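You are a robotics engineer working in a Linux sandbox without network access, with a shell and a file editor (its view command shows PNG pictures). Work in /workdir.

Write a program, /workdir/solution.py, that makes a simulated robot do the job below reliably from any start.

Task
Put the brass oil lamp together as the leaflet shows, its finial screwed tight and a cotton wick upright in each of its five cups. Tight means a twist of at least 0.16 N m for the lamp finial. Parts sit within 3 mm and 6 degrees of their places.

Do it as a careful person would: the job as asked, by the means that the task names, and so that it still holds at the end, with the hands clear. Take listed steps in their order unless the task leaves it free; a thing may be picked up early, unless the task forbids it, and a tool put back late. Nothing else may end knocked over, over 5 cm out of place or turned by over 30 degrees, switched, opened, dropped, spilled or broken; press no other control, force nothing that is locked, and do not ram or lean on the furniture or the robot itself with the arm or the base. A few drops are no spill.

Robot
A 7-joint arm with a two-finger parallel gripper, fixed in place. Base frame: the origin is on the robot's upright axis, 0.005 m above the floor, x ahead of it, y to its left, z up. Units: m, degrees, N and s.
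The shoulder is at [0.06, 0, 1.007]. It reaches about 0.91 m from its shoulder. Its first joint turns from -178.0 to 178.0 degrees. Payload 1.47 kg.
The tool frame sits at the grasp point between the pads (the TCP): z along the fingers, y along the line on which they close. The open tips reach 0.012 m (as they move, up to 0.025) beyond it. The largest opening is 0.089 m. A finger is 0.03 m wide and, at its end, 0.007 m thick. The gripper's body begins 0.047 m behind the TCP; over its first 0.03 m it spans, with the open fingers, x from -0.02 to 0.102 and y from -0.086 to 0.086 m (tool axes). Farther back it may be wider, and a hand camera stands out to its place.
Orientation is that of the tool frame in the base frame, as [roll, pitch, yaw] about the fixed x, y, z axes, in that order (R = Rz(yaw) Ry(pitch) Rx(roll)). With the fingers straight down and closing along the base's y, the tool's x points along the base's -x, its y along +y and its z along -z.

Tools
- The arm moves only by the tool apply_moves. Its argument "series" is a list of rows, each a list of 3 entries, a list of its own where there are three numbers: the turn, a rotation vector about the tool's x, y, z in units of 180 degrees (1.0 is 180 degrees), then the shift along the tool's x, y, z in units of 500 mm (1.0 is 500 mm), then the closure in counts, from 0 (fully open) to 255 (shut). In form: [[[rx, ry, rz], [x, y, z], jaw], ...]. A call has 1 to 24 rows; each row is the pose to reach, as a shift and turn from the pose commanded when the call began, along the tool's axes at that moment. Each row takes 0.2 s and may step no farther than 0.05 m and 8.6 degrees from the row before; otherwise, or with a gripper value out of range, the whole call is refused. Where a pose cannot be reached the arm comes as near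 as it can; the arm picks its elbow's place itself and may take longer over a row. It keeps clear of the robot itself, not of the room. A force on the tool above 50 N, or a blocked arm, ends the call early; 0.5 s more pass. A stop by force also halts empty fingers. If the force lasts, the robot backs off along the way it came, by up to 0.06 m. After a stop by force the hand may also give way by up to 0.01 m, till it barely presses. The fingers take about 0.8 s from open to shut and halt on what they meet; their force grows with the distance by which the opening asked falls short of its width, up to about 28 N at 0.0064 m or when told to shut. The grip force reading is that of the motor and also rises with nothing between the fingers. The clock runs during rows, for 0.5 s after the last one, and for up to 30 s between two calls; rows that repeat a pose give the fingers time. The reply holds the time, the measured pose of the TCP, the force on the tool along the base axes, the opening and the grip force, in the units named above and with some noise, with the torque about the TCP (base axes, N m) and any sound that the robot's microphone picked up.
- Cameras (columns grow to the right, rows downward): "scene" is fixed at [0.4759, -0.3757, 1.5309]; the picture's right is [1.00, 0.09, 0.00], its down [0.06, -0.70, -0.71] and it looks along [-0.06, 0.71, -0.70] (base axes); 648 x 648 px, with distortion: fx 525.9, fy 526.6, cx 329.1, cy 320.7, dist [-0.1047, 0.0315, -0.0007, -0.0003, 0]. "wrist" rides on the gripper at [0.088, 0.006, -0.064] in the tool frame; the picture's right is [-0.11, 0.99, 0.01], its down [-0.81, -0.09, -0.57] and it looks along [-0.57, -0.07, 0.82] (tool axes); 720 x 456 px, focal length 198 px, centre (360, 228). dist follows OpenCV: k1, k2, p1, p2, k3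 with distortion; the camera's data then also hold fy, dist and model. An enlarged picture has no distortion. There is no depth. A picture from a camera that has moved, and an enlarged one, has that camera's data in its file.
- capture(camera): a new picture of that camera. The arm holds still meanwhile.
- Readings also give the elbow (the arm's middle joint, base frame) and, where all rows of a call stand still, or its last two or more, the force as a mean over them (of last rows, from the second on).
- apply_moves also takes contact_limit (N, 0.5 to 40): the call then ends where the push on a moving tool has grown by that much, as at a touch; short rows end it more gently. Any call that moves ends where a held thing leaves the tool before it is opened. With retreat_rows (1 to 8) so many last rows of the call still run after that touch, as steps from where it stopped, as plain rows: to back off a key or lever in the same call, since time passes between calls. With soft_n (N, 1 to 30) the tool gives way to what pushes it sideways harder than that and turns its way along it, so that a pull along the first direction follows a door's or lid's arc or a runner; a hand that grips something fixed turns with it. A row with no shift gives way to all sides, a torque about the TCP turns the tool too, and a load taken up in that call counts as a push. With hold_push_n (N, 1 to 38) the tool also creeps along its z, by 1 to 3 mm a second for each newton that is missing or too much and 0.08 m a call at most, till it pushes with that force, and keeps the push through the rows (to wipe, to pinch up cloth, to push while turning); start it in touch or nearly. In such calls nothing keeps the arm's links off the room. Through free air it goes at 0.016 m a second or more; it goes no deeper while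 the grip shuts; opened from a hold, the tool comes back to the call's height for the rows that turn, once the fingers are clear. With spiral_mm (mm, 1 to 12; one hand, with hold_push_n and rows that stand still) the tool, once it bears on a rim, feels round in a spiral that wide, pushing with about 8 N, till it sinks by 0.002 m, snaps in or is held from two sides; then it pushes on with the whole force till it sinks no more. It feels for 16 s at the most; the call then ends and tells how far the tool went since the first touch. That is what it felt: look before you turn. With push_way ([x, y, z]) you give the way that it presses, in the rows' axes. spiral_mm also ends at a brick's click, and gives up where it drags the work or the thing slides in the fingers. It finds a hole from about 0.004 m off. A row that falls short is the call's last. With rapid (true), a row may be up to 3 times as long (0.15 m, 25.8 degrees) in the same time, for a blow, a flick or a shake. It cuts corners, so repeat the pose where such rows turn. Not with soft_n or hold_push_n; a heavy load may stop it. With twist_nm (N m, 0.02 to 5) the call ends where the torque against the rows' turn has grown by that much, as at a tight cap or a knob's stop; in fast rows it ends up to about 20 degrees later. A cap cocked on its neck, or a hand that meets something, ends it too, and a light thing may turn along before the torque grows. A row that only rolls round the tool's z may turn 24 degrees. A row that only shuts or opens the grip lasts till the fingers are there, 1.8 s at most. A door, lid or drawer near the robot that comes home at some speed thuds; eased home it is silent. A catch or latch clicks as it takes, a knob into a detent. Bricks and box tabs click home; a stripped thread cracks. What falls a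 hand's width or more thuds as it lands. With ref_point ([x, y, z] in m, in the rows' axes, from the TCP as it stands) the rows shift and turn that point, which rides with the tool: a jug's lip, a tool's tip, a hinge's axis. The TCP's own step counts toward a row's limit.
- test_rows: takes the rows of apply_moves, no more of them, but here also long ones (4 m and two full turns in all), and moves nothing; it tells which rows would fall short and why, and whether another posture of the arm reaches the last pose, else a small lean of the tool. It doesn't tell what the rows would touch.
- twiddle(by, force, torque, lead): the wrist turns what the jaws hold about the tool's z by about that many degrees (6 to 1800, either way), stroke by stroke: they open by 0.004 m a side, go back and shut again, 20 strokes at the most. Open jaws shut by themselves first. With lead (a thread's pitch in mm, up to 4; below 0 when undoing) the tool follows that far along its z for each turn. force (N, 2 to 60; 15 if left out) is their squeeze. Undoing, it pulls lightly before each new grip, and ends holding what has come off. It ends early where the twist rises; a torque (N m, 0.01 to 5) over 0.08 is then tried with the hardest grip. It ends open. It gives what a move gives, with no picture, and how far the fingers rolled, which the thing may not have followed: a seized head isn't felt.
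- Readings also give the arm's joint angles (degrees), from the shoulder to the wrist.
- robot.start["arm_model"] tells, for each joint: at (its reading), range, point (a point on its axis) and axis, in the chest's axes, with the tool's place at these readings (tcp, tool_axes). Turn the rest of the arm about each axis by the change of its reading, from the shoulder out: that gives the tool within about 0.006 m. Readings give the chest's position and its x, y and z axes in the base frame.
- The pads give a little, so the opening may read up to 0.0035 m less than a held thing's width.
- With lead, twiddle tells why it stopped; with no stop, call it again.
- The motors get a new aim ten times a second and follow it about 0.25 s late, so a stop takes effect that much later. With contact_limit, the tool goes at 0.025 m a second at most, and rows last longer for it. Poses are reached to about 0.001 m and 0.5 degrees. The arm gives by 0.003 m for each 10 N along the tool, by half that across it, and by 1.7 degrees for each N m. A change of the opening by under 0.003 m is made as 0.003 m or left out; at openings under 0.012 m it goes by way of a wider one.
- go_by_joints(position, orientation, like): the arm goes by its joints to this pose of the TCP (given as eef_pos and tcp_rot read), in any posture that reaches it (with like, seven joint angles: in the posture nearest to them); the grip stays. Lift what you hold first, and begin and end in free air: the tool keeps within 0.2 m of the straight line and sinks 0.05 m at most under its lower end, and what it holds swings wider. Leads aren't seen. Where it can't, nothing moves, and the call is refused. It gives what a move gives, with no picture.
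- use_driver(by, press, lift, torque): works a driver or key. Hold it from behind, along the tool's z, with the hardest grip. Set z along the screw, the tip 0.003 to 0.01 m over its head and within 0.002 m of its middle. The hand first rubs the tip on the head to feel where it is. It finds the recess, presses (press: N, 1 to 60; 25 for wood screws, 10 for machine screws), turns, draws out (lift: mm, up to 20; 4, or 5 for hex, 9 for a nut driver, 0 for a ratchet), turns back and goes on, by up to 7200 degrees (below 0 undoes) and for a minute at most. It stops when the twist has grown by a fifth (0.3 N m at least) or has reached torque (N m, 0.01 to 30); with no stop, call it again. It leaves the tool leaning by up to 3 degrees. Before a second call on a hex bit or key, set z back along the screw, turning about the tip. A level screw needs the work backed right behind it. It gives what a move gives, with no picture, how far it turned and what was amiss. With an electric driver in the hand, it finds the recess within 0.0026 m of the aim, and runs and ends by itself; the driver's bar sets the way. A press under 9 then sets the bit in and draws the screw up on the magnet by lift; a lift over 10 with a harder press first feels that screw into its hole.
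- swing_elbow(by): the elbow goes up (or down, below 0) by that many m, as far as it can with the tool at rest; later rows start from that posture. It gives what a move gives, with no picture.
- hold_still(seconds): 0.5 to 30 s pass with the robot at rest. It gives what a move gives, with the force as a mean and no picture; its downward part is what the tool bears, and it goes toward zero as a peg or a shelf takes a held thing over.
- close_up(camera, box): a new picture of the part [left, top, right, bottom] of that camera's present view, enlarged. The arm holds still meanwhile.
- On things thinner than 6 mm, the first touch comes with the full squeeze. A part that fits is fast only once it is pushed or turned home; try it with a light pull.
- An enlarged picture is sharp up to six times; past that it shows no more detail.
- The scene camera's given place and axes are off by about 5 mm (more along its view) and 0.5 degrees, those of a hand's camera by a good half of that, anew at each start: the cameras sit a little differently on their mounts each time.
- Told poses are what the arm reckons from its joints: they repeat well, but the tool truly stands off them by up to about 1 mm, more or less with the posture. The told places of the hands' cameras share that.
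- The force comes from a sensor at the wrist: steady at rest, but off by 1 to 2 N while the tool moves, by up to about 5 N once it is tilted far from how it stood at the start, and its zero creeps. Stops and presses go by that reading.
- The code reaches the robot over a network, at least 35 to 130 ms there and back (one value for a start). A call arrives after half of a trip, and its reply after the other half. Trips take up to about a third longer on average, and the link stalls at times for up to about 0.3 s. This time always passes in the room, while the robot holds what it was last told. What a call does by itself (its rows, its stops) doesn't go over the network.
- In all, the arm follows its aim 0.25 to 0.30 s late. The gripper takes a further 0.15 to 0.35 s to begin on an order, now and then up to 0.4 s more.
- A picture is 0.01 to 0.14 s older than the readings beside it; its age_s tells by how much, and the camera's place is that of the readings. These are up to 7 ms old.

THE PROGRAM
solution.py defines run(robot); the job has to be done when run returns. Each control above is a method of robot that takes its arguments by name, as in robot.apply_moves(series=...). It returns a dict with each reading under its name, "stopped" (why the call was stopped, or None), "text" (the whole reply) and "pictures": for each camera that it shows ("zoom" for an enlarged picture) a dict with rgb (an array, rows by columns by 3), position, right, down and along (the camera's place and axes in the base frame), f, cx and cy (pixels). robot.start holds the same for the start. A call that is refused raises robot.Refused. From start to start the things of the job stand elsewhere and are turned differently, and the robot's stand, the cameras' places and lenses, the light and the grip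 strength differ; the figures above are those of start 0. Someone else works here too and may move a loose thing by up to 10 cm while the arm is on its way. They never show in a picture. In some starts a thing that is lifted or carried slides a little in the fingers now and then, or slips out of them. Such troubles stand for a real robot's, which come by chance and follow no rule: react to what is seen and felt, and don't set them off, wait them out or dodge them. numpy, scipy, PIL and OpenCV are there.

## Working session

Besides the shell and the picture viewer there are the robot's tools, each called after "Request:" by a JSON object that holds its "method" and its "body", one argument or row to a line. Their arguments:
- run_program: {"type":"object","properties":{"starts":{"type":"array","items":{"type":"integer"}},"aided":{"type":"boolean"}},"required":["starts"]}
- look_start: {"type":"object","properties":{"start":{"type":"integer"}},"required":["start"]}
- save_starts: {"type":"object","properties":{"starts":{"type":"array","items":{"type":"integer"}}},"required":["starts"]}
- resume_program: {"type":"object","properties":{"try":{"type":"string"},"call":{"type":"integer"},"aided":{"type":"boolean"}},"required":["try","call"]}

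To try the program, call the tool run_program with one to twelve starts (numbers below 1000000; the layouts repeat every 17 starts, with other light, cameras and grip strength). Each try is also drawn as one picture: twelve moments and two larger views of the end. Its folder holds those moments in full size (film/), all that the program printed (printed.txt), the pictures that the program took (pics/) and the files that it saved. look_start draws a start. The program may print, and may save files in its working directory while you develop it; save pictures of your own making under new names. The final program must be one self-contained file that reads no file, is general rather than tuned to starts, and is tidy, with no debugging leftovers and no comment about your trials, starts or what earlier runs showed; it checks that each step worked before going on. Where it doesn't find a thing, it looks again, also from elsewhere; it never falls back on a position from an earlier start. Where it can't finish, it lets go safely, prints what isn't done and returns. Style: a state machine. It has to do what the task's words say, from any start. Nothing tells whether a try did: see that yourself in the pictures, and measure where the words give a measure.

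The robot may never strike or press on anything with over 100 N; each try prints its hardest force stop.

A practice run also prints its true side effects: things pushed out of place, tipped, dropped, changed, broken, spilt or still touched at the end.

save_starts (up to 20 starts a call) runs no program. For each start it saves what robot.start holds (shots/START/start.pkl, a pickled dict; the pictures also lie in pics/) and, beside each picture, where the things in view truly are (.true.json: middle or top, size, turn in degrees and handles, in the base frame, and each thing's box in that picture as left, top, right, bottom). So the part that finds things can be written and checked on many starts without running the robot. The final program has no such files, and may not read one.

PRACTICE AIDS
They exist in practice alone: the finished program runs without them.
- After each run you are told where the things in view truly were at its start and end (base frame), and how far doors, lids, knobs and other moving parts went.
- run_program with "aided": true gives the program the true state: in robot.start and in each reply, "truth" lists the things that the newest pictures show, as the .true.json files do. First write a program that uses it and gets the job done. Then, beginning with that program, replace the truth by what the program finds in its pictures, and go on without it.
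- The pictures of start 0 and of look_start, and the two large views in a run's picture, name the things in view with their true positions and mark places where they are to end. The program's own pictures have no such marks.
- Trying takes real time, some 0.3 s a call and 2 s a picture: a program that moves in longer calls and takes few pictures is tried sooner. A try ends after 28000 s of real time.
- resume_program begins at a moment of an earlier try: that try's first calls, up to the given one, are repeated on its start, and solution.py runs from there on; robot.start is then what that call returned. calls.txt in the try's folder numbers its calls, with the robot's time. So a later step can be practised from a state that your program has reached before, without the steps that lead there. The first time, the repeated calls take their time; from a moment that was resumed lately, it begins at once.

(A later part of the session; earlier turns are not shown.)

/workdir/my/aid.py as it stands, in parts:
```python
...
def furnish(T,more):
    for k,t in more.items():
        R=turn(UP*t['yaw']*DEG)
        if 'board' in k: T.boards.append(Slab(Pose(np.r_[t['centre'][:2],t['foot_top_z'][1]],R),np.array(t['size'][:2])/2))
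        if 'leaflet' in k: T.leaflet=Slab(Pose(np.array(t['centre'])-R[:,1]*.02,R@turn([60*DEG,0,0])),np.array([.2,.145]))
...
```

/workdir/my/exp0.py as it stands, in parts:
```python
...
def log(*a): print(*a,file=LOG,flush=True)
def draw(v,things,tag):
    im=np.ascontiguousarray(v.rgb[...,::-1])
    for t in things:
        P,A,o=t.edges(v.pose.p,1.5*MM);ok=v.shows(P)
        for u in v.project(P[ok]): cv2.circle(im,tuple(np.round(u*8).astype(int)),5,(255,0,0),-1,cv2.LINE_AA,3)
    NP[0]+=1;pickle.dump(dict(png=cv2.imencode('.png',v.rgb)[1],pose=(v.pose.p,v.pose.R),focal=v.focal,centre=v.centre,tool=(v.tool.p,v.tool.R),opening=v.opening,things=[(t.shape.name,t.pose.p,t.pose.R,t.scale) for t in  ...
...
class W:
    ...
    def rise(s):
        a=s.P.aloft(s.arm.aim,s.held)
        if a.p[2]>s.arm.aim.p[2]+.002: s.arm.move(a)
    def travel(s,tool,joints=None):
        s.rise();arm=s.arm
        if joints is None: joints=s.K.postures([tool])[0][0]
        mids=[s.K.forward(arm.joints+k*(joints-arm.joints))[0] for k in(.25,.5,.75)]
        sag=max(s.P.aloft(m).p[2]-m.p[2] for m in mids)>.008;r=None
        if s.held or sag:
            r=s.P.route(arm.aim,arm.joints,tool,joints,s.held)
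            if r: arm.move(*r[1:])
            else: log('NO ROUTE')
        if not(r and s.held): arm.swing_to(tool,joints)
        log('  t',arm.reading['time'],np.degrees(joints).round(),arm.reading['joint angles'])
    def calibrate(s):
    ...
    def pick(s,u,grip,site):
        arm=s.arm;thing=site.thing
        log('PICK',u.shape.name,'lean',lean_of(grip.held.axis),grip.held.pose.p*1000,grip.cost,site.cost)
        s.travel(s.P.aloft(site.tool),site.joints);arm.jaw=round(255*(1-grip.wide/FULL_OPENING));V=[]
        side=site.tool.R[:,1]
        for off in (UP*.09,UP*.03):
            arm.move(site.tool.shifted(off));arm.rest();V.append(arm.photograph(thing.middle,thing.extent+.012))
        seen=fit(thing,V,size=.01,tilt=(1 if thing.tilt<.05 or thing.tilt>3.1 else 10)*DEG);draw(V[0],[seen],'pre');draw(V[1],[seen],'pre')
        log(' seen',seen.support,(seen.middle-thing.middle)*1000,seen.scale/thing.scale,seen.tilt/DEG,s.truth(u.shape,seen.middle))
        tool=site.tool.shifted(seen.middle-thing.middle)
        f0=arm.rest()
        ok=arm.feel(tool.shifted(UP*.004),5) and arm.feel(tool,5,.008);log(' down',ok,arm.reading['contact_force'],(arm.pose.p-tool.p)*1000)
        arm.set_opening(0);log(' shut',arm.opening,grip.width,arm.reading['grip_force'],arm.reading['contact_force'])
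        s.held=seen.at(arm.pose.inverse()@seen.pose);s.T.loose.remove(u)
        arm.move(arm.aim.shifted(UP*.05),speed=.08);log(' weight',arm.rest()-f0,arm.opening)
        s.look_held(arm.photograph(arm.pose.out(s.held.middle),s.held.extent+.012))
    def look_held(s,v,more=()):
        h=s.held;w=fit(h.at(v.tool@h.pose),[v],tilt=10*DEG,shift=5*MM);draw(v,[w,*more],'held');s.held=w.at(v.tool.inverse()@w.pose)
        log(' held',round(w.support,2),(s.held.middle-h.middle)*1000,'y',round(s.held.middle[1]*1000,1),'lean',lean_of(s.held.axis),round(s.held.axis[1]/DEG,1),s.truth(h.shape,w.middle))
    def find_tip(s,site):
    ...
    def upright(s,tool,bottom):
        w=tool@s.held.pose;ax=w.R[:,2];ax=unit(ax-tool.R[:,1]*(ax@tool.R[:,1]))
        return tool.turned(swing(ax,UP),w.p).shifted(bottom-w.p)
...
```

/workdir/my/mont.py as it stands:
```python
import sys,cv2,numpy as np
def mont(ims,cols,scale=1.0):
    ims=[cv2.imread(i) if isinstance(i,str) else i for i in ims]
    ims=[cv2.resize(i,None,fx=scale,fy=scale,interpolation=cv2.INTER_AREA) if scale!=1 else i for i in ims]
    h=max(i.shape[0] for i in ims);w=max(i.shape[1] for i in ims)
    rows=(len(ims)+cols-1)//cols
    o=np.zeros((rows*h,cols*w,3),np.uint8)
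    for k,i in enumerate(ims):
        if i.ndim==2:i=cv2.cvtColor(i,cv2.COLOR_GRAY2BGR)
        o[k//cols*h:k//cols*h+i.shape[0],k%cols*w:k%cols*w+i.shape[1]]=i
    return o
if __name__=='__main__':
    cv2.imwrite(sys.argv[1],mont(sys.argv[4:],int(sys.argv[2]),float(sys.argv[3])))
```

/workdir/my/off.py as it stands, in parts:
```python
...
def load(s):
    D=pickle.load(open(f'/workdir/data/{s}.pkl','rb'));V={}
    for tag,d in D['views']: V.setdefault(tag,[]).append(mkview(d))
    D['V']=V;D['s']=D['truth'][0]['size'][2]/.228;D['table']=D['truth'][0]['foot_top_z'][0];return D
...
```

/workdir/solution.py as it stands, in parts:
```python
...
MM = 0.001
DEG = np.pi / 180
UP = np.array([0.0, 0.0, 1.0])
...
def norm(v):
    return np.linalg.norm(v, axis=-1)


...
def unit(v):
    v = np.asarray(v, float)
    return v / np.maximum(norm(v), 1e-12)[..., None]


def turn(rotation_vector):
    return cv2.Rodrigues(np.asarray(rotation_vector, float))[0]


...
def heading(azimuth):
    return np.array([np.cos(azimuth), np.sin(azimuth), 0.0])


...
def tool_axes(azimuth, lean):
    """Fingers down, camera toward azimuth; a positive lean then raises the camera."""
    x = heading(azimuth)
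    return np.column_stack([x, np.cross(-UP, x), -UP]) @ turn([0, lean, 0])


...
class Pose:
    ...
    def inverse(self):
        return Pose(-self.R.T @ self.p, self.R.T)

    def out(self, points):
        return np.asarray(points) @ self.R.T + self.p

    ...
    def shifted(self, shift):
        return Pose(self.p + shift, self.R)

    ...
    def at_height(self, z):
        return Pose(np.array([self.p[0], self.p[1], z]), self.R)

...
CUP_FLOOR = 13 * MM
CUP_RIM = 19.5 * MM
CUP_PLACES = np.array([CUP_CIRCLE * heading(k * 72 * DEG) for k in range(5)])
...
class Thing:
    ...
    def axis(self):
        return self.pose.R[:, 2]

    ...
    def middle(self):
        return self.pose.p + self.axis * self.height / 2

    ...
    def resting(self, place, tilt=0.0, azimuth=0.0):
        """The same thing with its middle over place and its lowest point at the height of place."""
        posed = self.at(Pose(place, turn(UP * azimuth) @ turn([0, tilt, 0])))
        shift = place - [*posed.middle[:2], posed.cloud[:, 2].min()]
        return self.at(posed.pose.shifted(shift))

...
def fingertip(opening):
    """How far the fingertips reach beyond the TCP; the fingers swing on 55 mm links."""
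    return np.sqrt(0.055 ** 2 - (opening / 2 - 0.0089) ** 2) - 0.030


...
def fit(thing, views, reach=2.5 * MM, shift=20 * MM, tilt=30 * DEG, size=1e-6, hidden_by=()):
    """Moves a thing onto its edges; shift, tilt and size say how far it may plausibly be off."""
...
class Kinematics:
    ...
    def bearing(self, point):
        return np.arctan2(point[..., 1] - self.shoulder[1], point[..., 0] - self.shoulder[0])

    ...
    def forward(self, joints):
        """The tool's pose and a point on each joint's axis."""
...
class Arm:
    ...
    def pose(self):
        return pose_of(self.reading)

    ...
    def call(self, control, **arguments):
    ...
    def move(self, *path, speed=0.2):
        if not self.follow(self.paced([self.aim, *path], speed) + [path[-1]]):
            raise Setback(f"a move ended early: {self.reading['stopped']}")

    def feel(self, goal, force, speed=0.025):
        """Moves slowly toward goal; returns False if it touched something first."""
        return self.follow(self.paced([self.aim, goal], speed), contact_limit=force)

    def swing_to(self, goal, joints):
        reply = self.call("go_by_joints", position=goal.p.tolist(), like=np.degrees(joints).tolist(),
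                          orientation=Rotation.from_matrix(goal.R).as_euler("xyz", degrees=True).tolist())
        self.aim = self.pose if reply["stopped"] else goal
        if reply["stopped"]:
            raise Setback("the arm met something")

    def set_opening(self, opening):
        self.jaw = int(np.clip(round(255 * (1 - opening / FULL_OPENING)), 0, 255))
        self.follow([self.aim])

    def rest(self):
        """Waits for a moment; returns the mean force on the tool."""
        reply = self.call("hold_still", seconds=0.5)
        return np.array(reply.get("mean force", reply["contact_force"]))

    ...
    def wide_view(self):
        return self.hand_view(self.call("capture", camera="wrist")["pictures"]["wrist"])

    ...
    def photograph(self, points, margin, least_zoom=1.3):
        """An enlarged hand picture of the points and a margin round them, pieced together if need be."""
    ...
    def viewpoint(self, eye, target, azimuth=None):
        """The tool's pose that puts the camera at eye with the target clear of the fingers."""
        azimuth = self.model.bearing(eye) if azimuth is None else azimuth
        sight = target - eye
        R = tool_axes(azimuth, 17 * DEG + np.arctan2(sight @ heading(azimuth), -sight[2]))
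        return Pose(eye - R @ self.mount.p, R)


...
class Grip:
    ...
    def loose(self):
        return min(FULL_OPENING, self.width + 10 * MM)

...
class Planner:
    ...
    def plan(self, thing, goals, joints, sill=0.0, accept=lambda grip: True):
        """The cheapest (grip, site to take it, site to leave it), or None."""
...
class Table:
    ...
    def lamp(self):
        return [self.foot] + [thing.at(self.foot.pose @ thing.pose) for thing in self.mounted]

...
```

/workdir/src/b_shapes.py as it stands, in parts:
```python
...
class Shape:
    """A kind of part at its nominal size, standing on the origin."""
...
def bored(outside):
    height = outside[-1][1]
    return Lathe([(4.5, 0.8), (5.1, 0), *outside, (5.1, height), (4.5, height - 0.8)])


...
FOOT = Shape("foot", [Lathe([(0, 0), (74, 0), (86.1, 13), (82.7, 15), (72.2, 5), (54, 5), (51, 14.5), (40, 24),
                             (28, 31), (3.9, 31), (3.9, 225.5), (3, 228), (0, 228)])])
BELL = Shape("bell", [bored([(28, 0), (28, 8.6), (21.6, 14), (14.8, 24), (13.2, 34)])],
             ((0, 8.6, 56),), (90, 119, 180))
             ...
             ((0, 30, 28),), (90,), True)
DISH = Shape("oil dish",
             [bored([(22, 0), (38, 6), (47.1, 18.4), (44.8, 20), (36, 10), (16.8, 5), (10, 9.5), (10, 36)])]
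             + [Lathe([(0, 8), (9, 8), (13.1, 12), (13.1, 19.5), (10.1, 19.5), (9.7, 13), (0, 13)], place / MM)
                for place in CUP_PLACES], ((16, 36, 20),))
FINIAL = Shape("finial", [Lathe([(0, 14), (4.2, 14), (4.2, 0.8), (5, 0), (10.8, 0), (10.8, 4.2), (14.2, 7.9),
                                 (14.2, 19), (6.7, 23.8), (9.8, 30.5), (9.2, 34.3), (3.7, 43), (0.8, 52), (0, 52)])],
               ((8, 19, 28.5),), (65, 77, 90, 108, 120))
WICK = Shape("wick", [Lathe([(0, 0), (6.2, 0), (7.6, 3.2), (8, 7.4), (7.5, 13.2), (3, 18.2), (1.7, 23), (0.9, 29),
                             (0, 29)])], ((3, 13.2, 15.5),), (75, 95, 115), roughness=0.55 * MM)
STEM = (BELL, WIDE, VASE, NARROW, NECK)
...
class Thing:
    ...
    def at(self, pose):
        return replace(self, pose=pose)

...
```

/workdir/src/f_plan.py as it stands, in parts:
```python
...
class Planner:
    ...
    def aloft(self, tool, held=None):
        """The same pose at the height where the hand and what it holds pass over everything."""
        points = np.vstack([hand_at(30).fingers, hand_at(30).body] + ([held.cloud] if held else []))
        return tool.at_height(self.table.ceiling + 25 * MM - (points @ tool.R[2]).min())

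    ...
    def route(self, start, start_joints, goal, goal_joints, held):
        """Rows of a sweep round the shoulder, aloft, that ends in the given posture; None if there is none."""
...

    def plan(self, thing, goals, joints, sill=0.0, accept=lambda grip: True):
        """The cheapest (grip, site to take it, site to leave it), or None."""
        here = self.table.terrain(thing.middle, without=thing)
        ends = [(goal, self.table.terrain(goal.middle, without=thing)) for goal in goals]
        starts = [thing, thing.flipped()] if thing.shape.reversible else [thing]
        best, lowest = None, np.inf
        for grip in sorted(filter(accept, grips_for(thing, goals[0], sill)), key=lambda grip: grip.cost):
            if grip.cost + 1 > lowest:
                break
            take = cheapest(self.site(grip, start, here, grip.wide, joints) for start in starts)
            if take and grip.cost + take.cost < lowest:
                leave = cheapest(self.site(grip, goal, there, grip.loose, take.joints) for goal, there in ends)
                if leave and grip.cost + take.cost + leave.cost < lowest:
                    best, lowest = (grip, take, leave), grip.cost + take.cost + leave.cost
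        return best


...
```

```bash
cd /workdir && python3 - <<'E'
s=open('src/b_shapes.py').read()
a=s.index('BELL = Shape');b=s.index('DISH = Shape')
s=s[:a]+'''BELL = Shape("bell", [bored([(28, 0), (28, 9), (22, 14), (15, 24), (13, 34)])], ((0, 9, 56),), (90, 119, 180))
WIDE = Shape("wide collar", [bored([(15, 0), (26, 3), (26, 12), (15, 15)])], ((3, 12, 52),), (90,), True)
VASE = Shape("vase", [bored([(14, 0), (20, 7.5), (21.8, 16.6), (19.4, 26.8), (12, 42), (11, 55)])],
             ((43, 55, 23), (13, 20, 43.2)), (107, 180))
NARROW = Shape("narrow collar", [bored([(12, 0), (18, 3), (18, 12), (12, 15)])], ((3, 12, 36),), (90,), True)
NECK = Shape("neck", [bored([(14, 0), (14, 4), (9.4, 9), (9.4, 21), (14, 26), (14, 30)])],
             ((0, 30, 28),), (90,), True)
'''+s[b:]
s=s.replace("(5.1, 0), *outside, (5.1, height)","(5.3, 0), *outside, (5.3, height)")
open('src/b_shapes.py','w').write(s)
s=open('my/exp0.py').read()
s+='''    def restore(s,path):
        d=pickle.load(open(path,'rb'));SH={x.name:x for x in STEM+(DISH,FINIAL,WICK,FOOT)};un=lambda t:Thing(SH[t[0]],Pose(t[1],t[2]),t[3])
        s.arm.mount_error=Pose(*d['err']);s.T.foot=un(d['foot']);s.T.loose=[un(t) for t in d['loose']];s.T.mounted=[un(t) for t in d['mounted']];s.more=d['more'];furnish(s.T,s.more)
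    def store(w):
        pk=lambda t:(t.shape.name,t.pose.p,t.pose.R,t.scale);T=w.T
        pickle.dump(dict(err=(w.arm.mount_error.p,w.arm.mount_error.R),foot=pk(T.foot),loose=[pk(t) for t in T.loose],mounted=[pk(t) for t in T.mounted],more=w.more),open('state.pkl','wb'))
    def tru(s,name):
        s.arm.wide_view();s.arm.rest();return [t for t in s.arm.reading['truth'] if name in t['name']]
'''
open('my/exp0.py','w').write(s)
E
cat > my/exp2.py <<'E'
LAY=1
def run(robot):
    w=W(robot);arm=w.arm;K=w.K;w.restore('/workdir/runs/015_start1/state.pkl');T=w.T
    u=[x for x in T.loose if x.shape is FINIAL][0];goal=u.at(Pose(T.lamp[-1].top))
    g,a,b=w.P.plan(u,[goal],arm.joints,-.02);w.pick(u,g,a)
    f,top=w.find_tip(b);at=w.upright(top,f.top)
    arm.move(at.shifted(UP*.025));arm.move(at.shifted(UP*.004));f0=arm.rest();log('protrusion',f.top[2]-goal.pose.p[2])
    for k in range(4):
        ok=arm.feel(arm.aim.at_height(at.p[2]-.012),4,.005);F=arm.rest()-f0;log(ok,(at.p[2]-arm.pose.p[2])*1000,F,arm.reading['moment'])
        if norm(F[:2])<.4: break
        arm.move(arm.aim.shifted(unit(F*[1,1,0])*.0006))
    w.look_held(arm.photograph(f.top,.05));log(w.tru('finial'))
    arm.set_opening(g.loose);log(w.tru('finial'));draw(arm.photograph(f.top,.05),[],'open');w.held=None
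    w.rise();arm.call('hold_still',seconds=3);log(w.tru('finial'));w.store()
E
cat src/*.py my/aid.py my/exp0.py my/exp2.py > solution.py
```

```text
(no output)
```

Request:
{"method": "resume_program", "body": {
  "try": "015_start1",
  "call": 218,
  "aided": true
}}

```text
start 1: the program crashed; ended at 286 s after 14 calls; force stops 0; side effects: none; picture: runs/016_start1/film.png
truly, at the start (base frame, m): lamp foot middle [0.346, 0.354, 0.853], turned 43.0 degrees; lamp bell middle [0.157, 0.659, 0.766], turned 75.0 degrees; wide lamp collar middle [0.107, 0.401, 0.756], turned -131.0 degrees; lamp vase middle [0.23, 0.555, 0.777], turned 11.0 degrees; narrow lamp collar middle [0.154, 0.543, 0.756], turned -178.0 degrees; lamp neck middle [0.171, 0.418, 0.764], turned -47.0 degrees; lamp oil dish middle [0.605, 0.265, 0.767], turned -10.0 degrees; cotton wick middle [0.494, 0.297, 0.763], turned 100.0 degrees; cotton wick middle [0.496, 0.09, 0.763], turned 82.0 degrees; cotton wick middle [0.563, 0.128, 0.763], turned 35.0 degrees; cotton wick middle [0.444, 0.153, 0.763], turned -91.0 degrees; cotton wick middle [0.547, 0.168, 0.763], turned -95.0 degrees; lamp finial middle [0.009, 0.585, 0.763], turned 126.0 degrees; lamp stem board middle [0.158, 0.575, 0.742], turned -46.0 degrees
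truly, at the end (base frame, m): lamp foot middle [0.346, 0.355, 0.853], turned 43.0 degrees; lamp bell middle [0.347, 0.354, 0.784], turned 97.0 degrees; wide lamp collar middle [0.346, 0.355, 0.809], turned -167.0 degrees; lamp vase middle [0.346, 0.355, 0.845], turned -21.0 degrees; narrow lamp collar middle [0.346, 0.355, 0.881], turned 144.0 degrees; lamp neck middle [0.346, 0.355, 0.905], turned -127.0 degrees; lamp oil dish middle [0.344, 0.36, 0.939], turned 30.0 degrees; cotton wick middle [0.494, 0.297, 0.763], turned 100.0 degrees; cotton wick middle [0.496, 0.09, 0.763], turned 82.0 degrees; cotton wick middle [0.563, 0.128, 0.763], turned 35.0 degrees; cotton wick middle [0.444, 0.153, 0.763], turned -91.0 degrees; cotton wick middle [0.547, 0.168, 0.763], turned -95.0 degrees; lamp finial middle [0.01, 0.59, 0.76], turned 103.0 degrees; lamp stem board middle [0.158, 0.575, 0.742], turned -46.0 degrees
Traceback (most recent call last):
  File "solution.py", line 1138, in run
    g,a,b=w.P.plan(u,[goal],arm.joints,-.02);w.pick(u,g,a)
                                             ~~~~~~^^^^^^^
  File "solution.py", line 1097, in pick
    arm.move(arm.aim.shifted(UP*.05),speed=.08);log(' weight',arm.rest()-f0,arm.opening)
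    ~~~~~~~~^^^^^^^^^^^^^^^^^^^^^^^^^^^^^^^^^^^
  File "solution.py", line 704, in move
    raise Setback(f"a move ended early: {self.reading['stopped']}")
<run_path>.Setback: a move ended early: stopped in row 5: the held thing left the tool; the commanded pose is now the measured one
```

```bash
cd /workdir; cat runs/016_start1/log.txt | sed 's/array//g';python3 my/mont.py my/a.png 3 0.72 runs/016_start1/d00[2-7].jpg
```

```text
PICK finial lean 80.0 [-23.7   -0.    19.11] 1.4431161099203447 0.40824131416418896
  t 273.0 [ 97.  34.   0.  56.  -5.  99. -30.] [95.7, 33.7, 2.4, 56.5, -6.2, 98.6, -28.0]
 seen 0.7622933116519979 [1.78 1.92 0.87] 1.0045506021629713 90.12445233117333 (([-0.  , -0.28,  0.02]), 90)
 down True [-0.3, -0.5, 0.2] [-0.34  0.34  0.51]
 shut 0.0293 0.029374999999737243 28.0 [0.0, -0.3, 0.3]
```

```bash
cd /workdir && ls runs/016_start1/film; tail -5 runs/016_start1/calls.txt; python3 -c "
import cv2,sys
sys.path.insert(0,'my');from mont import mont
f=cv2.imread('runs/016_start1/film.png')
cv2.imwrite('my/a.png',mont(['runs/016_start1/d001.jpg','runs/016_start1/d002.jpg',f[600:,:640],f[600:,640:]],2))"
```

```text
00_0s.png
01_20s.png
02_38s.png
03_58s.png
04_84s.png
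05_101s.png
06_128s.png
07_156s.png
08_185s.png
09_217s.png
10_255s.png
11_286s.png
228 280.1 s hold_still
229 281.9 s apply_moves
230 283.1 s apply_moves
231 284.8 s apply_moves
232 286.3 s apply_moves
```

View /workdir/my/a.png

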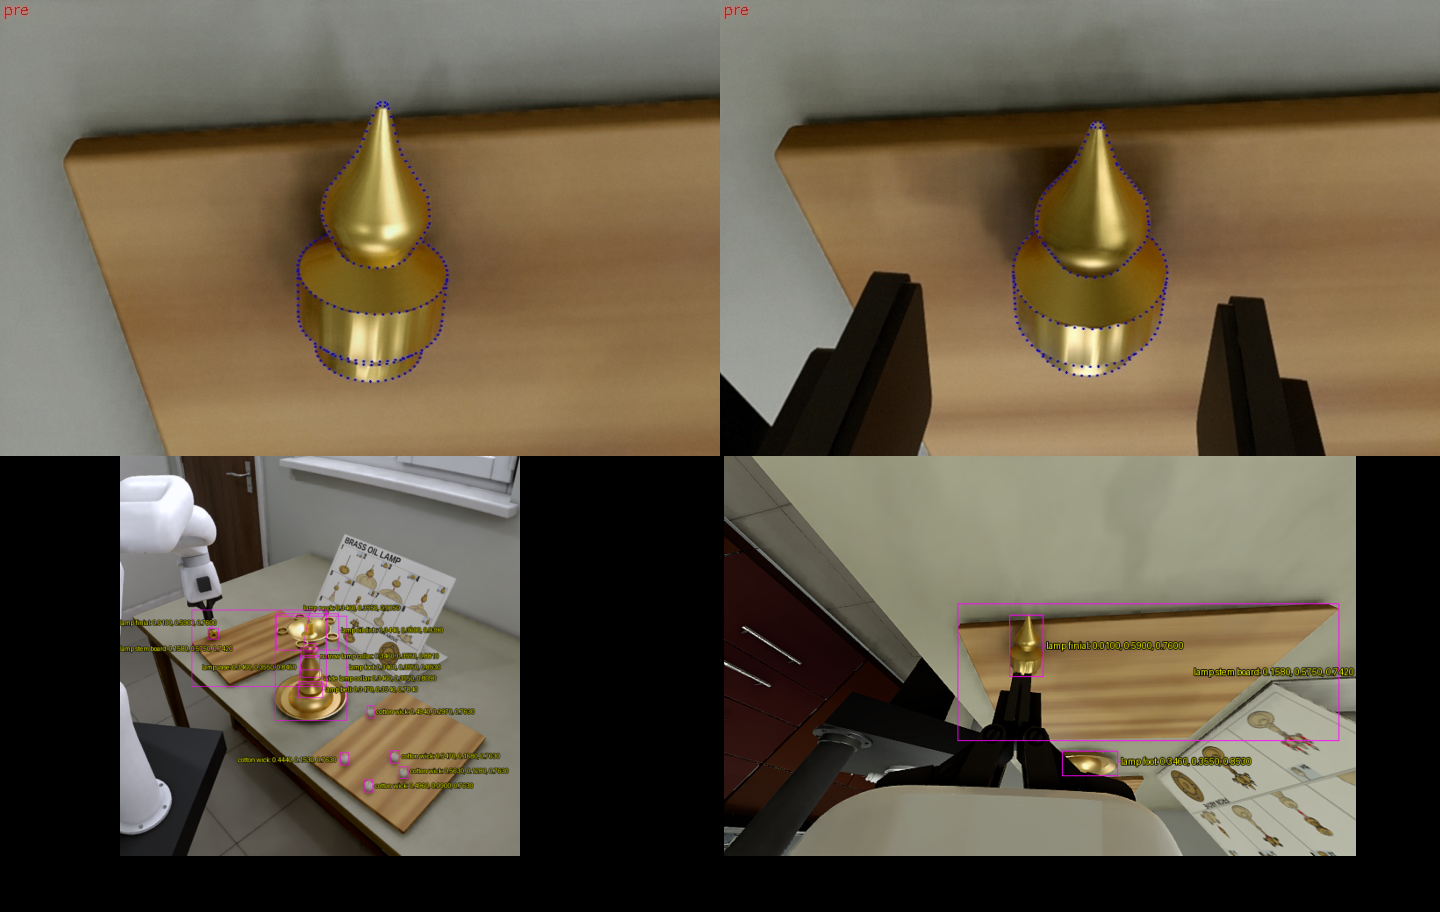

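```bash
cd /workdir && python3 - <<'E'
s=open('my/exp2.py').read()
s=s.replace('''    g,a,b=w.P.plan(u,[goal],arm.joints,-.02);w.pick(u,g,a)
''','''    for k in range(3):
        g,a,b=w.P.plan(u,[goal],arm.joints,-.02)
        try: w.pick(u,g,a);break
        except Setback as e:
            log(e,arm.reading['text'][-200:]);w.held=None;arm.set_opening(.08);arm.rest();V=[arm.photograph(u.middle,.05)]
            u=max((fit(fit(u.resting(np.r_[u.middle[:2],.748],t*DEG,np.arctan2(u.axis[1],u.axis[0])+d*DEG),V,6*MM,shift=.005),V) for t in(90,108) for d in(-30,-15,0,15,30)),key=lambda u:u.support);log('again',u.support,u.tilt/DEG);T.loose.append(u)
''')
open('my/exp2.py','w').write(s)
s=open('my/exp0.py').read()
s=s.replace("s.T.loose.remove(u)\n","s.T.loose.remove(u);s.look_held(arm.photograph(seen.middle,.045))\n")
open('my/exp0.py','w').write(s)
E
cat src/*.py my/aid.py my/exp0.py my/exp2.py > solution.py
```

```text
(no output)
```

Request:
{"method": "resume_program", "body": {
  "try": "015_start1",
  "call": 218,
  "aided": true
}}

```text
start 1: the program crashed; ended at 290 s after 19 calls; force stops 0; side effects: samai finial is still touched; picture: runs/017_start1/film.png
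truly, at the start (base frame, m): lamp foot middle [0.346, 0.354, 0.853], turned 43.0 degrees; lamp bell middle [0.157, 0.659, 0.766], turned 75.0 degrees; wide lamp collar middle [0.107, 0.401, 0.756], turned -131.0 degrees; lamp vase middle [0.23, 0.555, 0.777], turned 11.0 degrees; narrow lamp collar middle [0.154, 0.543, 0.756], turned -178.0 degrees; lamp neck middle [0.171, 0.418, 0.764], turned -47.0 degrees; lamp oil dish middle [0.605, 0.265, 0.767], turned -10.0 degrees; cotton wick middle [0.494, 0.297, 0.763], turned 100.0 degrees; cotton wick middle [0.496, 0.09, 0.763], turned 82.0 degrees; cotton wick middle [0.563, 0.128, 0.763], turned 35.0 degrees; cotton wick middle [0.444, 0.153, 0.763], turned -91.0 degrees; cotton wick middle [0.547, 0.168, 0.763], turned -95.0 degrees; lamp finial middle [0.009, 0.585, 0.763], turned 126.0 degrees; lamp stem board middle [0.158, 0.575, 0.742], turned -46.0 degrees
truly, at the end (base frame, m): lamp foot middle [0.346, 0.355, 0.853], turned 43.0 degrees; lamp bell middle [0.347, 0.354, 0.784], turned 97.0 degrees; wide lamp collar middle [0.346, 0.355, 0.809], turned -167.0 degrees; lamp vase middle [0.346, 0.355, 0.845], turned -21.0 degrees; narrow lamp collar middle [0.346, 0.355, 0.881], turned 144.0 degrees; lamp neck middle [0.346, 0.355, 0.905], turned -127.0 degrees; lamp oil dish middle [0.344, 0.36, 0.939], turned 30.0 degrees; cotton wick middle [0.494, 0.297, 0.763], turned 100.0 degrees; cotton wick middle [0.496, 0.09, 0.763], turned 82.0 degrees; cotton wick middle [0.563, 0.128, 0.763], turned 35.0 degrees; cotton wick middle [0.444, 0.153, 0.763], turned -91.0 degrees; cotton wick middle [0.547, 0.168, 0.763], turned -95.0 degrees; lamp finial middle [0.011, 0.587, 1.032], turned 36.0 degrees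; lamp stem board middle [0.158, 0.575, 0.742], turned -46.0 degrees
Traceback (most recent call last):
  File "solution.py", line 670, in call
    reply = getattr(self.robot, control)(**arguments)
Refused: it found no way there; nothing moved

The above exception was the direct cause of the following exception:

Traceback (most recent call last):
  File "solution.py", line 1144, in run
    f,top=w.find_tip(b);at=w.upright(top,f.top)
          ~~~~~~~~~~^^^
  File "solution.py", line 1107, in find_tip
    s.travel(top.shifted(side*.04+back),site.joints)
    ~~~~~~~~^^^^^^^^^^^^^^^^^^^^^^^^^^^^^^^^^^^^^^^^
  File "solution.py", line 1057, in travel
    if not(r and s.held): arm.swing_to(tool,joints)
                          ~~~~~~~~~~~~^^^^^^^^^^^^^
  File "solution.py", line 711, in swing_to
    reply = self.call("go_by_joints", position=goal.p.tolist(), like=np.degrees(joints).tolist(),
  File "solution.py", line 672, in call
    raise Setback(f"{control} was refused: {refusal}") from refusal
<run_path>.Setback: go_by_joints was refused: it found no way there; nothing moved
```

```bash
cd /workdir; cat runs/017_start1/log.txt | sed 's/array//g';python3 my/mont.py my/a.png 3 0.6 runs/017_start1/d003.jpg $(ls runs/017_start1/d*.jpg | tail -5)
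```

```text
PICK finial lean 80.0 [-23.7   -0.    19.11] 1.4431161099203447 0.40824131416418896
  t 273.0 [ 97.  34.   0.  56.  -5.  99. -30.] [95.7, 33.7, 2.4, 56.5, -6.2, 98.6, -28.0]
 seen 0.7419268821767806 [1.93 1.84 0.75] 1.0040674183734335 90.19766255333182 (([-0.15, -0.2 ,  0.13]), 90)
 down True [-0.3, -0.3, 0.3] [ 0.51  0.32 -0.08]
 shut 0.0293 0.029374999999737243 28.0 [-0.4, -0.3, 0.2]
 held 0.61 [0.15 0.61 0.05] y -0.0 lean 81.1 -0.5 (([ 0.45, -0.64,  0.3 ]), 90)
 weight [-0.33 -0.14 -1.41] 0.0293
 held 0.62 [-0.12  0.01  0.02] y -0.0 lean 80.8 -0.3 (([ 0.36, -0.77,  0.43]), 90)
NO ROUTE
```

View /workdir/my/a.png

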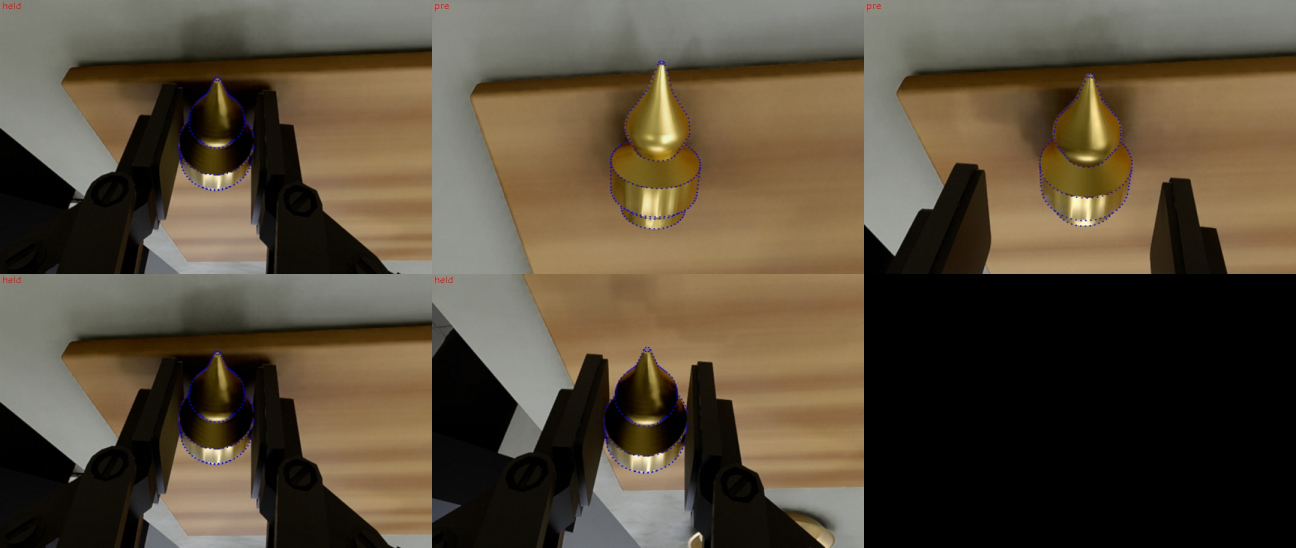

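```bash
cd /workdir && python3 - <<'E'
s=open('src/f_plan.py').read()
s=s.replace('''    def plan(self, thing, goals''','''    def stopovers(self, start, goal, held, depth=3):
        """Postures between two others such that swinging from one to the next keeps the hand aloft."""
        middle = (start + goal) / 2
        first, pose, last = (self.model.forward(joints)[0] for joints in (start, middle, goal))
        sag = self.aloft(pose, held).p[2] - pose.p[2]
        if depth == 0 or (sag < 8 * MM and norm(pose.p - (first.p + last.p) / 2) < 0.12
                          and abs(goal - start)[4:6].max() < 90 * DEG):
            return []
        while self.aloft(pose, held).p[2] + 0.01 * depth > pose.p[2] and middle[1] > -60 * DEG:
            middle[1] -= DEG
            pose = self.model.forward(middle)[0]
        return self.stopovers(start, middle, held, depth - 1) + [middle] + self.stopovers(middle, goal, held, depth - 1)

    def plan(self, thing, goals''')
open('src/f_plan.py','w').write(s)
s=open('my/exp0.py').read()
a=s.index('        mids=[');b=s.index("        log('  t'")
s=s[:a]+'''        r=s.held and s.P.route(arm.aim,arm.joints,tool,joints,s.held)
        if r: arm.move(*r[1:])
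        else:
            for q in s.P.stopovers(arm.joints,joints,s.held): log('via',np.degrees(q).round());arm.swing_to(s.K.forward(q)[0],q)
            arm.swing_to(tool,joints)
'''+s[b:]
s=s.replace(";s.look_held(arm.photograph(seen.middle,.045))","")
open('my/exp0.py','w').write(s)
E
cat src/*.py my/aid.py my/exp0.py my/exp2.py > solution.py
```

```text
(no output)
```

Request:
{"method": "resume_program", "body": {
  "try": "015_start1",
  "call": 218,
  "aided": true
}}

```text
start 1: the program ran to its end; ended at 347 s after 66 calls; force stops 0; side effects: none; picture: runs/018_start1/film.png
truly, at the start (base frame, m): lamp foot middle [0.346, 0.354, 0.853], turned 43.0 degrees; lamp bell middle [0.157, 0.659, 0.766], turned 75.0 degrees; wide lamp collar middle [0.107, 0.401, 0.756], turned -131.0 degrees; lamp vase middle [0.23, 0.555, 0.777], turned 11.0 degrees; narrow lamp collar middle [0.154, 0.543, 0.756], turned -178.0 degrees; lamp neck middle [0.171, 0.418, 0.764], turned -47.0 degrees; lamp oil dish middle [0.605, 0.265, 0.767], turned -10.0 degrees; cotton wick middle [0.494, 0.297, 0.763], turned 100.0 degrees; cotton wick middle [0.496, 0.09, 0.763], turned 82.0 degrees; cotton wick middle [0.563, 0.128, 0.763], turned 35.0 degrees; cotton wick middle [0.444, 0.153, 0.763], turned -91.0 degrees; cotton wick middle [0.547, 0.168, 0.763], turned -95.0 degrees; lamp finial middle [0.009, 0.585, 0.763], turned 126.0 degrees; lamp stem board middle [0.158, 0.575, 0.742], turned -46.0 degrees
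truly, at the end (base frame, m): lamp foot middle [0.346, 0.355, 0.853], turned 43.0 degrees; lamp bell middle [0.347, 0.355, 0.784], turned 97.0 degrees; wide lamp collar middle [0.346, 0.355, 0.809], turned -167.0 degrees; lamp vase middle [0.346, 0.355, 0.845], turned -21.0 degrees; narrow lamp collar middle [0.346, 0.355, 0.881], turned 144.0 degrees; lamp neck middle [0.346, 0.355, 0.905], turned -127.0 degrees; lamp oil dish middle [0.344, 0.36, 0.939], turned 30.0 degrees; cotton wick middle [0.494, 0.297, 0.763], turned 100.0 degrees; cotton wick middle [0.496, 0.09, 0.763], turned 82.0 degrees; cotton wick middle [0.563, 0.128, 0.763], turned 35.0 degrees; cotton wick middle [0.444, 0.153, 0.763], turned -91.0 degrees; cotton wick middle [0.547, 0.168, 0.763], turned -95.0 degrees; lamp finial middle [0.346, 0.355, 0.993], turned 129.0 degrees; oil lamp leaflet middle [0.5, 0.645, 0.866], turned -45.0 degrees; lamp stem board middle [0.158, 0.575, 0.742], turned -46.0 degrees; lamp wick board middle [0.561, 0.204, 0.742], turned -38.0 degrees
```

```bash
cd /workdir; cat runs/018_start1/log.txt | sed 's/array//g';python3 my/mont.py my/a.png 2 0.8 $(ls runs/018_start1/d*.jpg | tail -4)
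```

```text
PICK finial lean 80.0 [-23.7   -0.    19.11] 1.4431161099203447 0.40824131416418896
  t 273.0 [ 97.  34.   0.  56.  -5.  99. -30.] [95.7, 33.7, 2.4, 56.5, -6.2, 98.6, -28.0]
 seen 0.7419268821767806 [1.93 1.84 0.75] 1.0040674183734335 90.19766255333182 (([-0.15, -0.2 ,  0.13]), 90)
 down True [-0.3, -0.3, 0.3] [ 0.51  0.32 -0.08]
 shut 0.0293 0.029374999999737243 28.0 [-0.4, -0.3, 0.2]
a move ended early: stopped in row 5: the held thing left the tool; the commanded pose is now the measured one .0]
chest position: [0.0002, -0.0001, 1.0068]
chest axes: [[1.0, 0.0, 0.0], [0.0, 1.0, 0.0], [0.0, 0.0, 1.0]]
stopped in row 5: the held thing left the tool; the commanded pose is now the measured one
again 0.765662315916894 108.43010062944414
PICK finial lean 100.0 [-23.7   -0.    12.78] 1.5608626738342204 0.3358233999503259
  t 292.4 [ 99.  28.   0.  66. -10.  90. -30.] [97.5, 28.0, 2.1, 66.0, -10.5, 90.7, -27.6]
 seen 0.763576040521137 [ 0.68 -0.42 -0.61] 1.0043570631539411 108.34397410814957 (([ 0.  , -0.49, -0.52]), 108)
 down True [-0.3, -0.3, 0.4] [-0.16 -0.22  0.16]
 shut 0.0296 0.029375000000171597 27.9 [-0.4, -0.4, 0.4]
 weight [-0.18 -0.1  -1.2 ] 0.0296
 held 0.76 [ 0.45 -0.27 -0.17] y 0.1 lean 98.4 0.4 (([ 0.92, -0.88, -0.43]), 107)
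  t 315.3 [ 77.  50.   0.  64. -73. 147. 116.] [84.6, 45.0, -8.2, 71.6, -61.4, 145.5, 122.8]
 tip 0.0 [0. 0. 0.]
 held 0.69 [-0.01  0.08 -0.09] y 0.1 lean 97.9 0.3 (([76.42, 24.34, -0.7 ]), 1)
 held 0.7 [ 0.07 -0.06 -0.08] y 0.1 lean 97.6 0.5 (([ 0.33, -0.44, -0.97]), 1)
protrusion 0.011976395253002425
False 2.990503098194597 [0.13 2.38 1.51] [0.09, -0.01, 0.05]
False 2.990503098194597 [-0.26  0.33  1.64] [0.1, -0.01, 0.05]
False 3.090503098194586 [-0.24  0.33  1.61] [0.09, -0.01, 0.04]
False 3.090503098194586 [-0.47 -2.4   1.59] [0.08, -0.02, 0.03]
 held 0.74 [-0.09  0.   -0.12] y 0.1 lean 97.1 0.4 (([-0.01,  0.11, -0.82]), 0)
[{'name': 'lamp finial', 'centre': [0.346, 0.355, 0.993], 'size': [0.03, 0.03, 0.054], 'yaw': 129.0, 'tilt': 0, 'foot_top_z': [0.966, 1.02]}]
[{'name': 'lamp finial', 'centre': [0.346, 0.355, 0.993], 'size': [0.03, 0.03, 0.054], 'yaw': 129.0, 'tilt': 0, 'foot_top_z': [0.966, 1.02]}]
[{'name': 'lamp finial', 'centre': [0.346, 0.355, 0.993], 'size': [0.03, 0.03, 0.054], 'yaw': 129.0, 'tilt': 0, 'foot_top_z': [0.966, 1.02]}]
```

View /workdir/my/a.png

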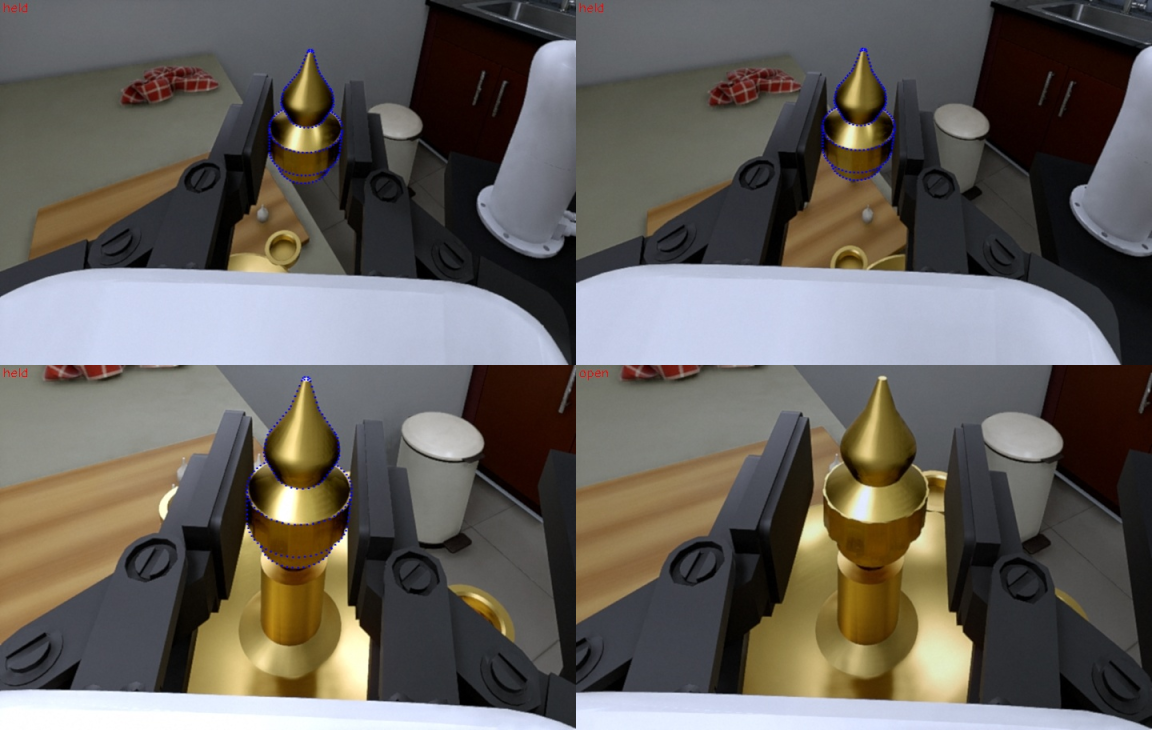

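```bash
cd /workdir && tail -1 runs/018_start1/calls.txt; cat > my/exp2.py <<'E'
LAY=1
def run(robot):
    w=W(robot);arm=w.arm;K=w.K;w.restore('/workdir/runs/018_start1/state.pkl');T=w.T
    u=Thing(FINIAL,Pose(T.foot.top-UP*.0035),T.scale);b=K.bearing(u.middle);V=[]
    def tool(u,az): return Pose(u.pose.p+UP*(.003+fingertip(.029)),tool_axes(az,0))
    arm.jaw=110
    w.travel(w.P.aloft(tool(u,b+1.5)).shifted(UP*.03))
    for az in (b+1.5,b):
        arm.move(tool(u,az).shifted(UP*.03));arm.rest();V.append(arm.photograph(u.middle,.04))
    v=fit(u,V,tilt=2*DEG);log(v.support,(v.pose.p-u.pose.p)*1000,v.tilt/DEG,[(fit(u,[x],tilt=DEG).pose.p-u.pose.p)*1000 for x in V]);draw(V[1],[v],'fin')
    log(arm.feel(tool(v,b),5));f0=arm.rest()
    for k in range(5):
        r=arm.call('twiddle',by=1800,force=15,torque=.25,lead=1.25);arm.aim=arm.pose;log(r['text'],{k:x for k,x in r.items() if k not in('text','truth','pictures')}.keys(),r['stopped']);log(w.tru('finial'),w.tru('dish'),w.tru('foot'))
        draw(arm.photograph(u.middle,.04),[],'tw')
        if 'tight' in r['text'] or r['stopped']: break
    arm.set_opening(.05);T.mounted.append(u.at(Pose(T.mounted[-1].top)));w.rise();dish=T.lamp[-2]
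    V=[]
    for sd in(1,-1):
        w.travel(arm.viewpoint(dish.middle+UP*.25+sd*.08*heading(b+np.pi/2),dish.middle));arm.rest();V.append(arm.photograph(dish.middle,.085))
    dish=max((fit(dish.at(Pose(dish.pose.p,turn(UP*a*DEG))),V,4*MM,tilt=(DEG,DEG,1)) for a in range(0,72,6)),key=lambda d:d.support);draw(V[0],[dish],'dish');log(dish.support)
    T.mounted[-2]=dish.at(T.foot.pose.inverse()@dish.pose)
    for c,drop in zip(CUP_PLACES[:2],(.001,.003)):
        u=[x for x in T.loose if x.shape is WICK][0];goal=u.at(Pose(dish.pose.out((c+UP*CUP_FLOOR)*T.scale)+UP*drop))
        g,a,e=w.P.plan(u,[goal],arm.joints,(CUP_RIM-CUP_FLOOR)*T.scale-drop-.0005);w.pick(u,g,a)
        w.travel(w.P.aloft(e.tool,w.held),e.joints);at=w.upright(e.tool,goal.pose.p);arm.move(at.shifted(UP*.02));arm.rest();w.look_held(arm.photograph(goal.top,.04),[dish])
        log(arm.feel(at,4));arm.set_opening(g.loose);w.held=None;draw(arm.photograph(goal.middle,.03),[],'wick');T.mounted.append(goal.at(T.foot.pose.inverse()@goal.pose));w.rise();log(goal.pose.p*1000,[t for t in w.tru('cotton') if t['centre'][2]>.85])
E
cat src/*.py my/aid.py my/exp0.py my/exp2.py > solution.py
```

```text
284 346.6 s hold_still
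```

Request:
{"method": "resume_program", "body": {
  "try": "018_start1",
  "call": 284,
  "aided": true
}}

```text
start 1: the program ran to its end; ended at 433 s after 78 calls; force stops 0; side effects: none; picture: runs/019_start1/film.png
truly, at the start (base frame, m): lamp foot middle [0.346, 0.354, 0.853], turned 43.0 degrees; lamp bell middle [0.157, 0.659, 0.766], turned 75.0 degrees; wide lamp collar middle [0.107, 0.401, 0.756], turned -131.0 degrees; lamp vase middle [0.23, 0.555, 0.777], turned 11.0 degrees; narrow lamp collar middle [0.154, 0.543, 0.756], turned -178.0 degrees; lamp neck middle [0.171, 0.418, 0.764], turned -47.0 degrees; lamp oil dish middle [0.605, 0.265, 0.767], turned -10.0 degrees; cotton wick middle [0.494, 0.297, 0.763], turned 100.0 degrees; cotton wick middle [0.496, 0.09, 0.763], turned 82.0 degrees; cotton wick middle [0.563, 0.128, 0.763], turned 35.0 degrees; cotton wick middle [0.444, 0.153, 0.763], turned -91.0 degrees; cotton wick middle [0.547, 0.168, 0.763], turned -95.0 degrees; lamp finial middle [0.009, 0.585, 0.763], turned 126.0 degrees; lamp stem board middle [0.158, 0.575, 0.742], turned -46.0 degrees
truly, at the end (base frame, m): lamp foot middle [0.346, 0.355, 0.853], turned 43.0 degrees; lamp bell middle [0.347, 0.354, 0.784], turned 97.0 degrees; wide lamp collar middle [0.346, 0.355, 0.809], turned -167.0 degrees; lamp vase middle [0.346, 0.355, 0.845], turned -21.0 degrees; narrow lamp collar middle [0.346, 0.355, 0.881], turned 144.0 degrees; lamp neck middle [0.346, 0.355, 0.905], turned -127.0 degrees; lamp oil dish middle [0.343, 0.36, 0.939], turned 30.0 degrees; cotton wick middle [0.386, 0.399, 0.949], turned 133.0 degrees; cotton wick middle [0.318, 0.406, 0.949], turned -170.0 degrees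; cotton wick middle [0.563, 0.128, 0.763], turned 35.0 degrees; cotton wick middle [0.444, 0.153, 0.763], turned -91.0 degrees; cotton wick middle [0.547, 0.168, 0.763], turned -95.0 degrees; lamp finial middle [0.359, 0.318, 0.947], turned -175.0 degrees; oil lamp leaflet middle [0.5, 0.645, 0.866], turned -45.0 degrees; lamp stem board middle [0.158, 0.575, 0.742], turned -46.0 degrees; lamp wick board middle [0.561, 0.204, 0.742], turned -38.0 degrees
```

```bash
cd /workdir; cat runs/019_start1/log.txt | sed 's/array//g' | grep -v '^chest\|^elbow';python3 my/mont.py my/a.png 4 0.53 runs/019_start1/d*.jpg
```

```text
via [ 67.  16.  -5.  84. -32. 111.  15.]
  t 352.6 [ 51.  -5.   0. 105.   0.  80. -88.] [50.8, -4.5, 0.2, 104.8, 0.0, 79.8, -85.8]
0.11283827598988673 [ 0.67  0.04 -0.03] 0.05861999191822412 [([0.45, 0.42, 0.49]), ([-0.53, -1.46, -1.62])]
True
time: 365.1
eef_pos: [0.3473, 0.3544, 0.9953]
tcp_rot: [-179.8, 0.1, 51.1]
contact_force: [-0.5, -0.5, 0.3]
mean force: [-0.55, -0.18, 1.2]
moment: [0.05, -0.05, 0.0]
opening: 0.0
grip_force: 21.8
joint angles: [46.1, -3.4, 4.7, 116.1, 0.6, 67.4, -0.6]
fingers rolled: 0.0
strokes: 0
stopped: the jaws are shut, and hold nothing dict_keys(['stopped', 'time', 'eef_pos', 'tcp_rot', 'contact_force', 'mean force', 'moment', 'opening', 'grip_force', 'joint angles', 'elbow', 'chest position', 'chest axes', 'fingers rolled', 'strokes']) the jaws are shut, and hold nothing
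[{'name': 'lamp finial', 'centre': [0.359, 0.318, 0.947], 'size': [0.03, 0.03, 0.054], 'yaw': -175.0, 'tilt': 70, 'foot_top_z': [0.919, 0.976]}] [{'name': 'lamp oil dish', 'centre': [0.343, 0.36, 0.939], 'size': [0.138, 0.133, 0.037], 'yaw': 30.0, 'tilt': 0, 'foot_top_z': [0.92, 0.957]}] [{'name': 'lamp foot', 'centre': [0.346, 0.355, 0.853], 'size': [0.177, 0.177, 0.235], 'yaw': 43.0, 'tilt': 0, 'foot_top_z': [0.736, 0.97]}]
  t 372.3 [ 62. -28.   0. 126.   0.  68.  -0.] [59.9, -28.2, 1.6, 125.9, 0.6, 68.4, 0.3]
  t 374.7 [ 42. -28.   0. 126.   0.  68.  -0.] [40.6, -28.0, 0.9, 125.8, 0.5, 68.5, 0.3]
0.5701877453239573
PICK wick lean 0.0 [ 0.    0.   32.34] 1.9943639077291717 0.5338344746408186
  t 378.4 [35.  9.  0. 89.  0. 82. 30.] [33.7, 9.6, 0.8, 89.7, 0.0, 80.9, 30.5]
 seen 0.8762078746081183 [ 0.1   0.83 -0.76] 0.9989437754640179 0.02805915626262397 (([-0.1 , -0.83,  0.76]), 0)
 down True [-0.5, -0.1, 0.3] [ 0.3  -0.23  0.36]
 shut 0.0156 0.015975877192982456 27.9 [-0.4, -0.1, 0.2]
 weight [-0.07 -0.13 -0.14] 0.0156
 held 0.86 [-0.63  0.27  0.3 ] y 0.0 lean -0.0 0.3 (([ 0.41, -0.82,  1.44]), 0)
  t 395.7 [51.  7.  0. 92.  0. 81. 15.] [39.8, 7.3, 12.0, 91.4, -1.6, 81.4, 16.2]
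 held 0.84 [ 0.01 -0.01 -0.02] y 0.0 lean 0.2 -0.3 (([0.33, 0.21, 1.09]), 0)
True
[385.63 399.08 934.24] [{'name': 'cotton wick', 'centre': [0.386, 0.399, 0.949], 'size': [0.016, 0.016, 0.03], 'yaw': 133.0, 'tilt': 0, 'foot_top_z': [0.934, 0.964]}]
PICK wick lean 0.0 [ 0.    0.   30.34] 1.4844995286673444 0.45401193465682393
  t 405.8 [ 12.  -7.   0. 108.   1.  79.  12.] [17.8, -6.7, -5.6, 108.9, -0.5, 77.8, 14.3]
 seen 0.8356836572814481 [ 0.23  0.69 -0.34] 0.9978386528988015 0.05697190425610791 (([-0.23, -0.69,  0.34]), 0)
 down True [-0.5, -0.2, 0.3] [-0.03 -0.19  0.24]
 shut 0.0156 0.015975877192982456 27.4 [-0.6, -0.2, 0.3]
 weight [-0.02  0.01 -0.11] 0.0156
 held 0.88 [-0.85  0.09  0.79] y -0.0 lean 0.2 0.1 (([ 0.49, -0.48,  1.01]), 0)
  t 425.3 [ 58.   0.   0. 100.   0.  80. -52.] [35.0, 0.3, 22.7, 100.1, -0.1, 79.6, -50.1]
 held 0.88 [-0.58  0.01  0.49] y -0.0 lean -0.6 -0.1 (([-0.1 ,  1.42,  1.82]), 0)
True
[317.17 406.1  936.19] [{'name': 'cotton wick', 'centre': [0.386, 0.399, 0.949], 'size': [0.016, 0.016, 0.03], 'yaw': 133.0, 'tilt': 0, 'foot_top_z': [0.934, 0.964]}, {'name': 'cotton wick', 'centre': [0.318, 0.406, 0.949], 'size': [0.016, 0.016, 0.03], 'yaw': -170.0, 'tilt': 0, 'foot_top_z': [0.934, 0.964]}]
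```

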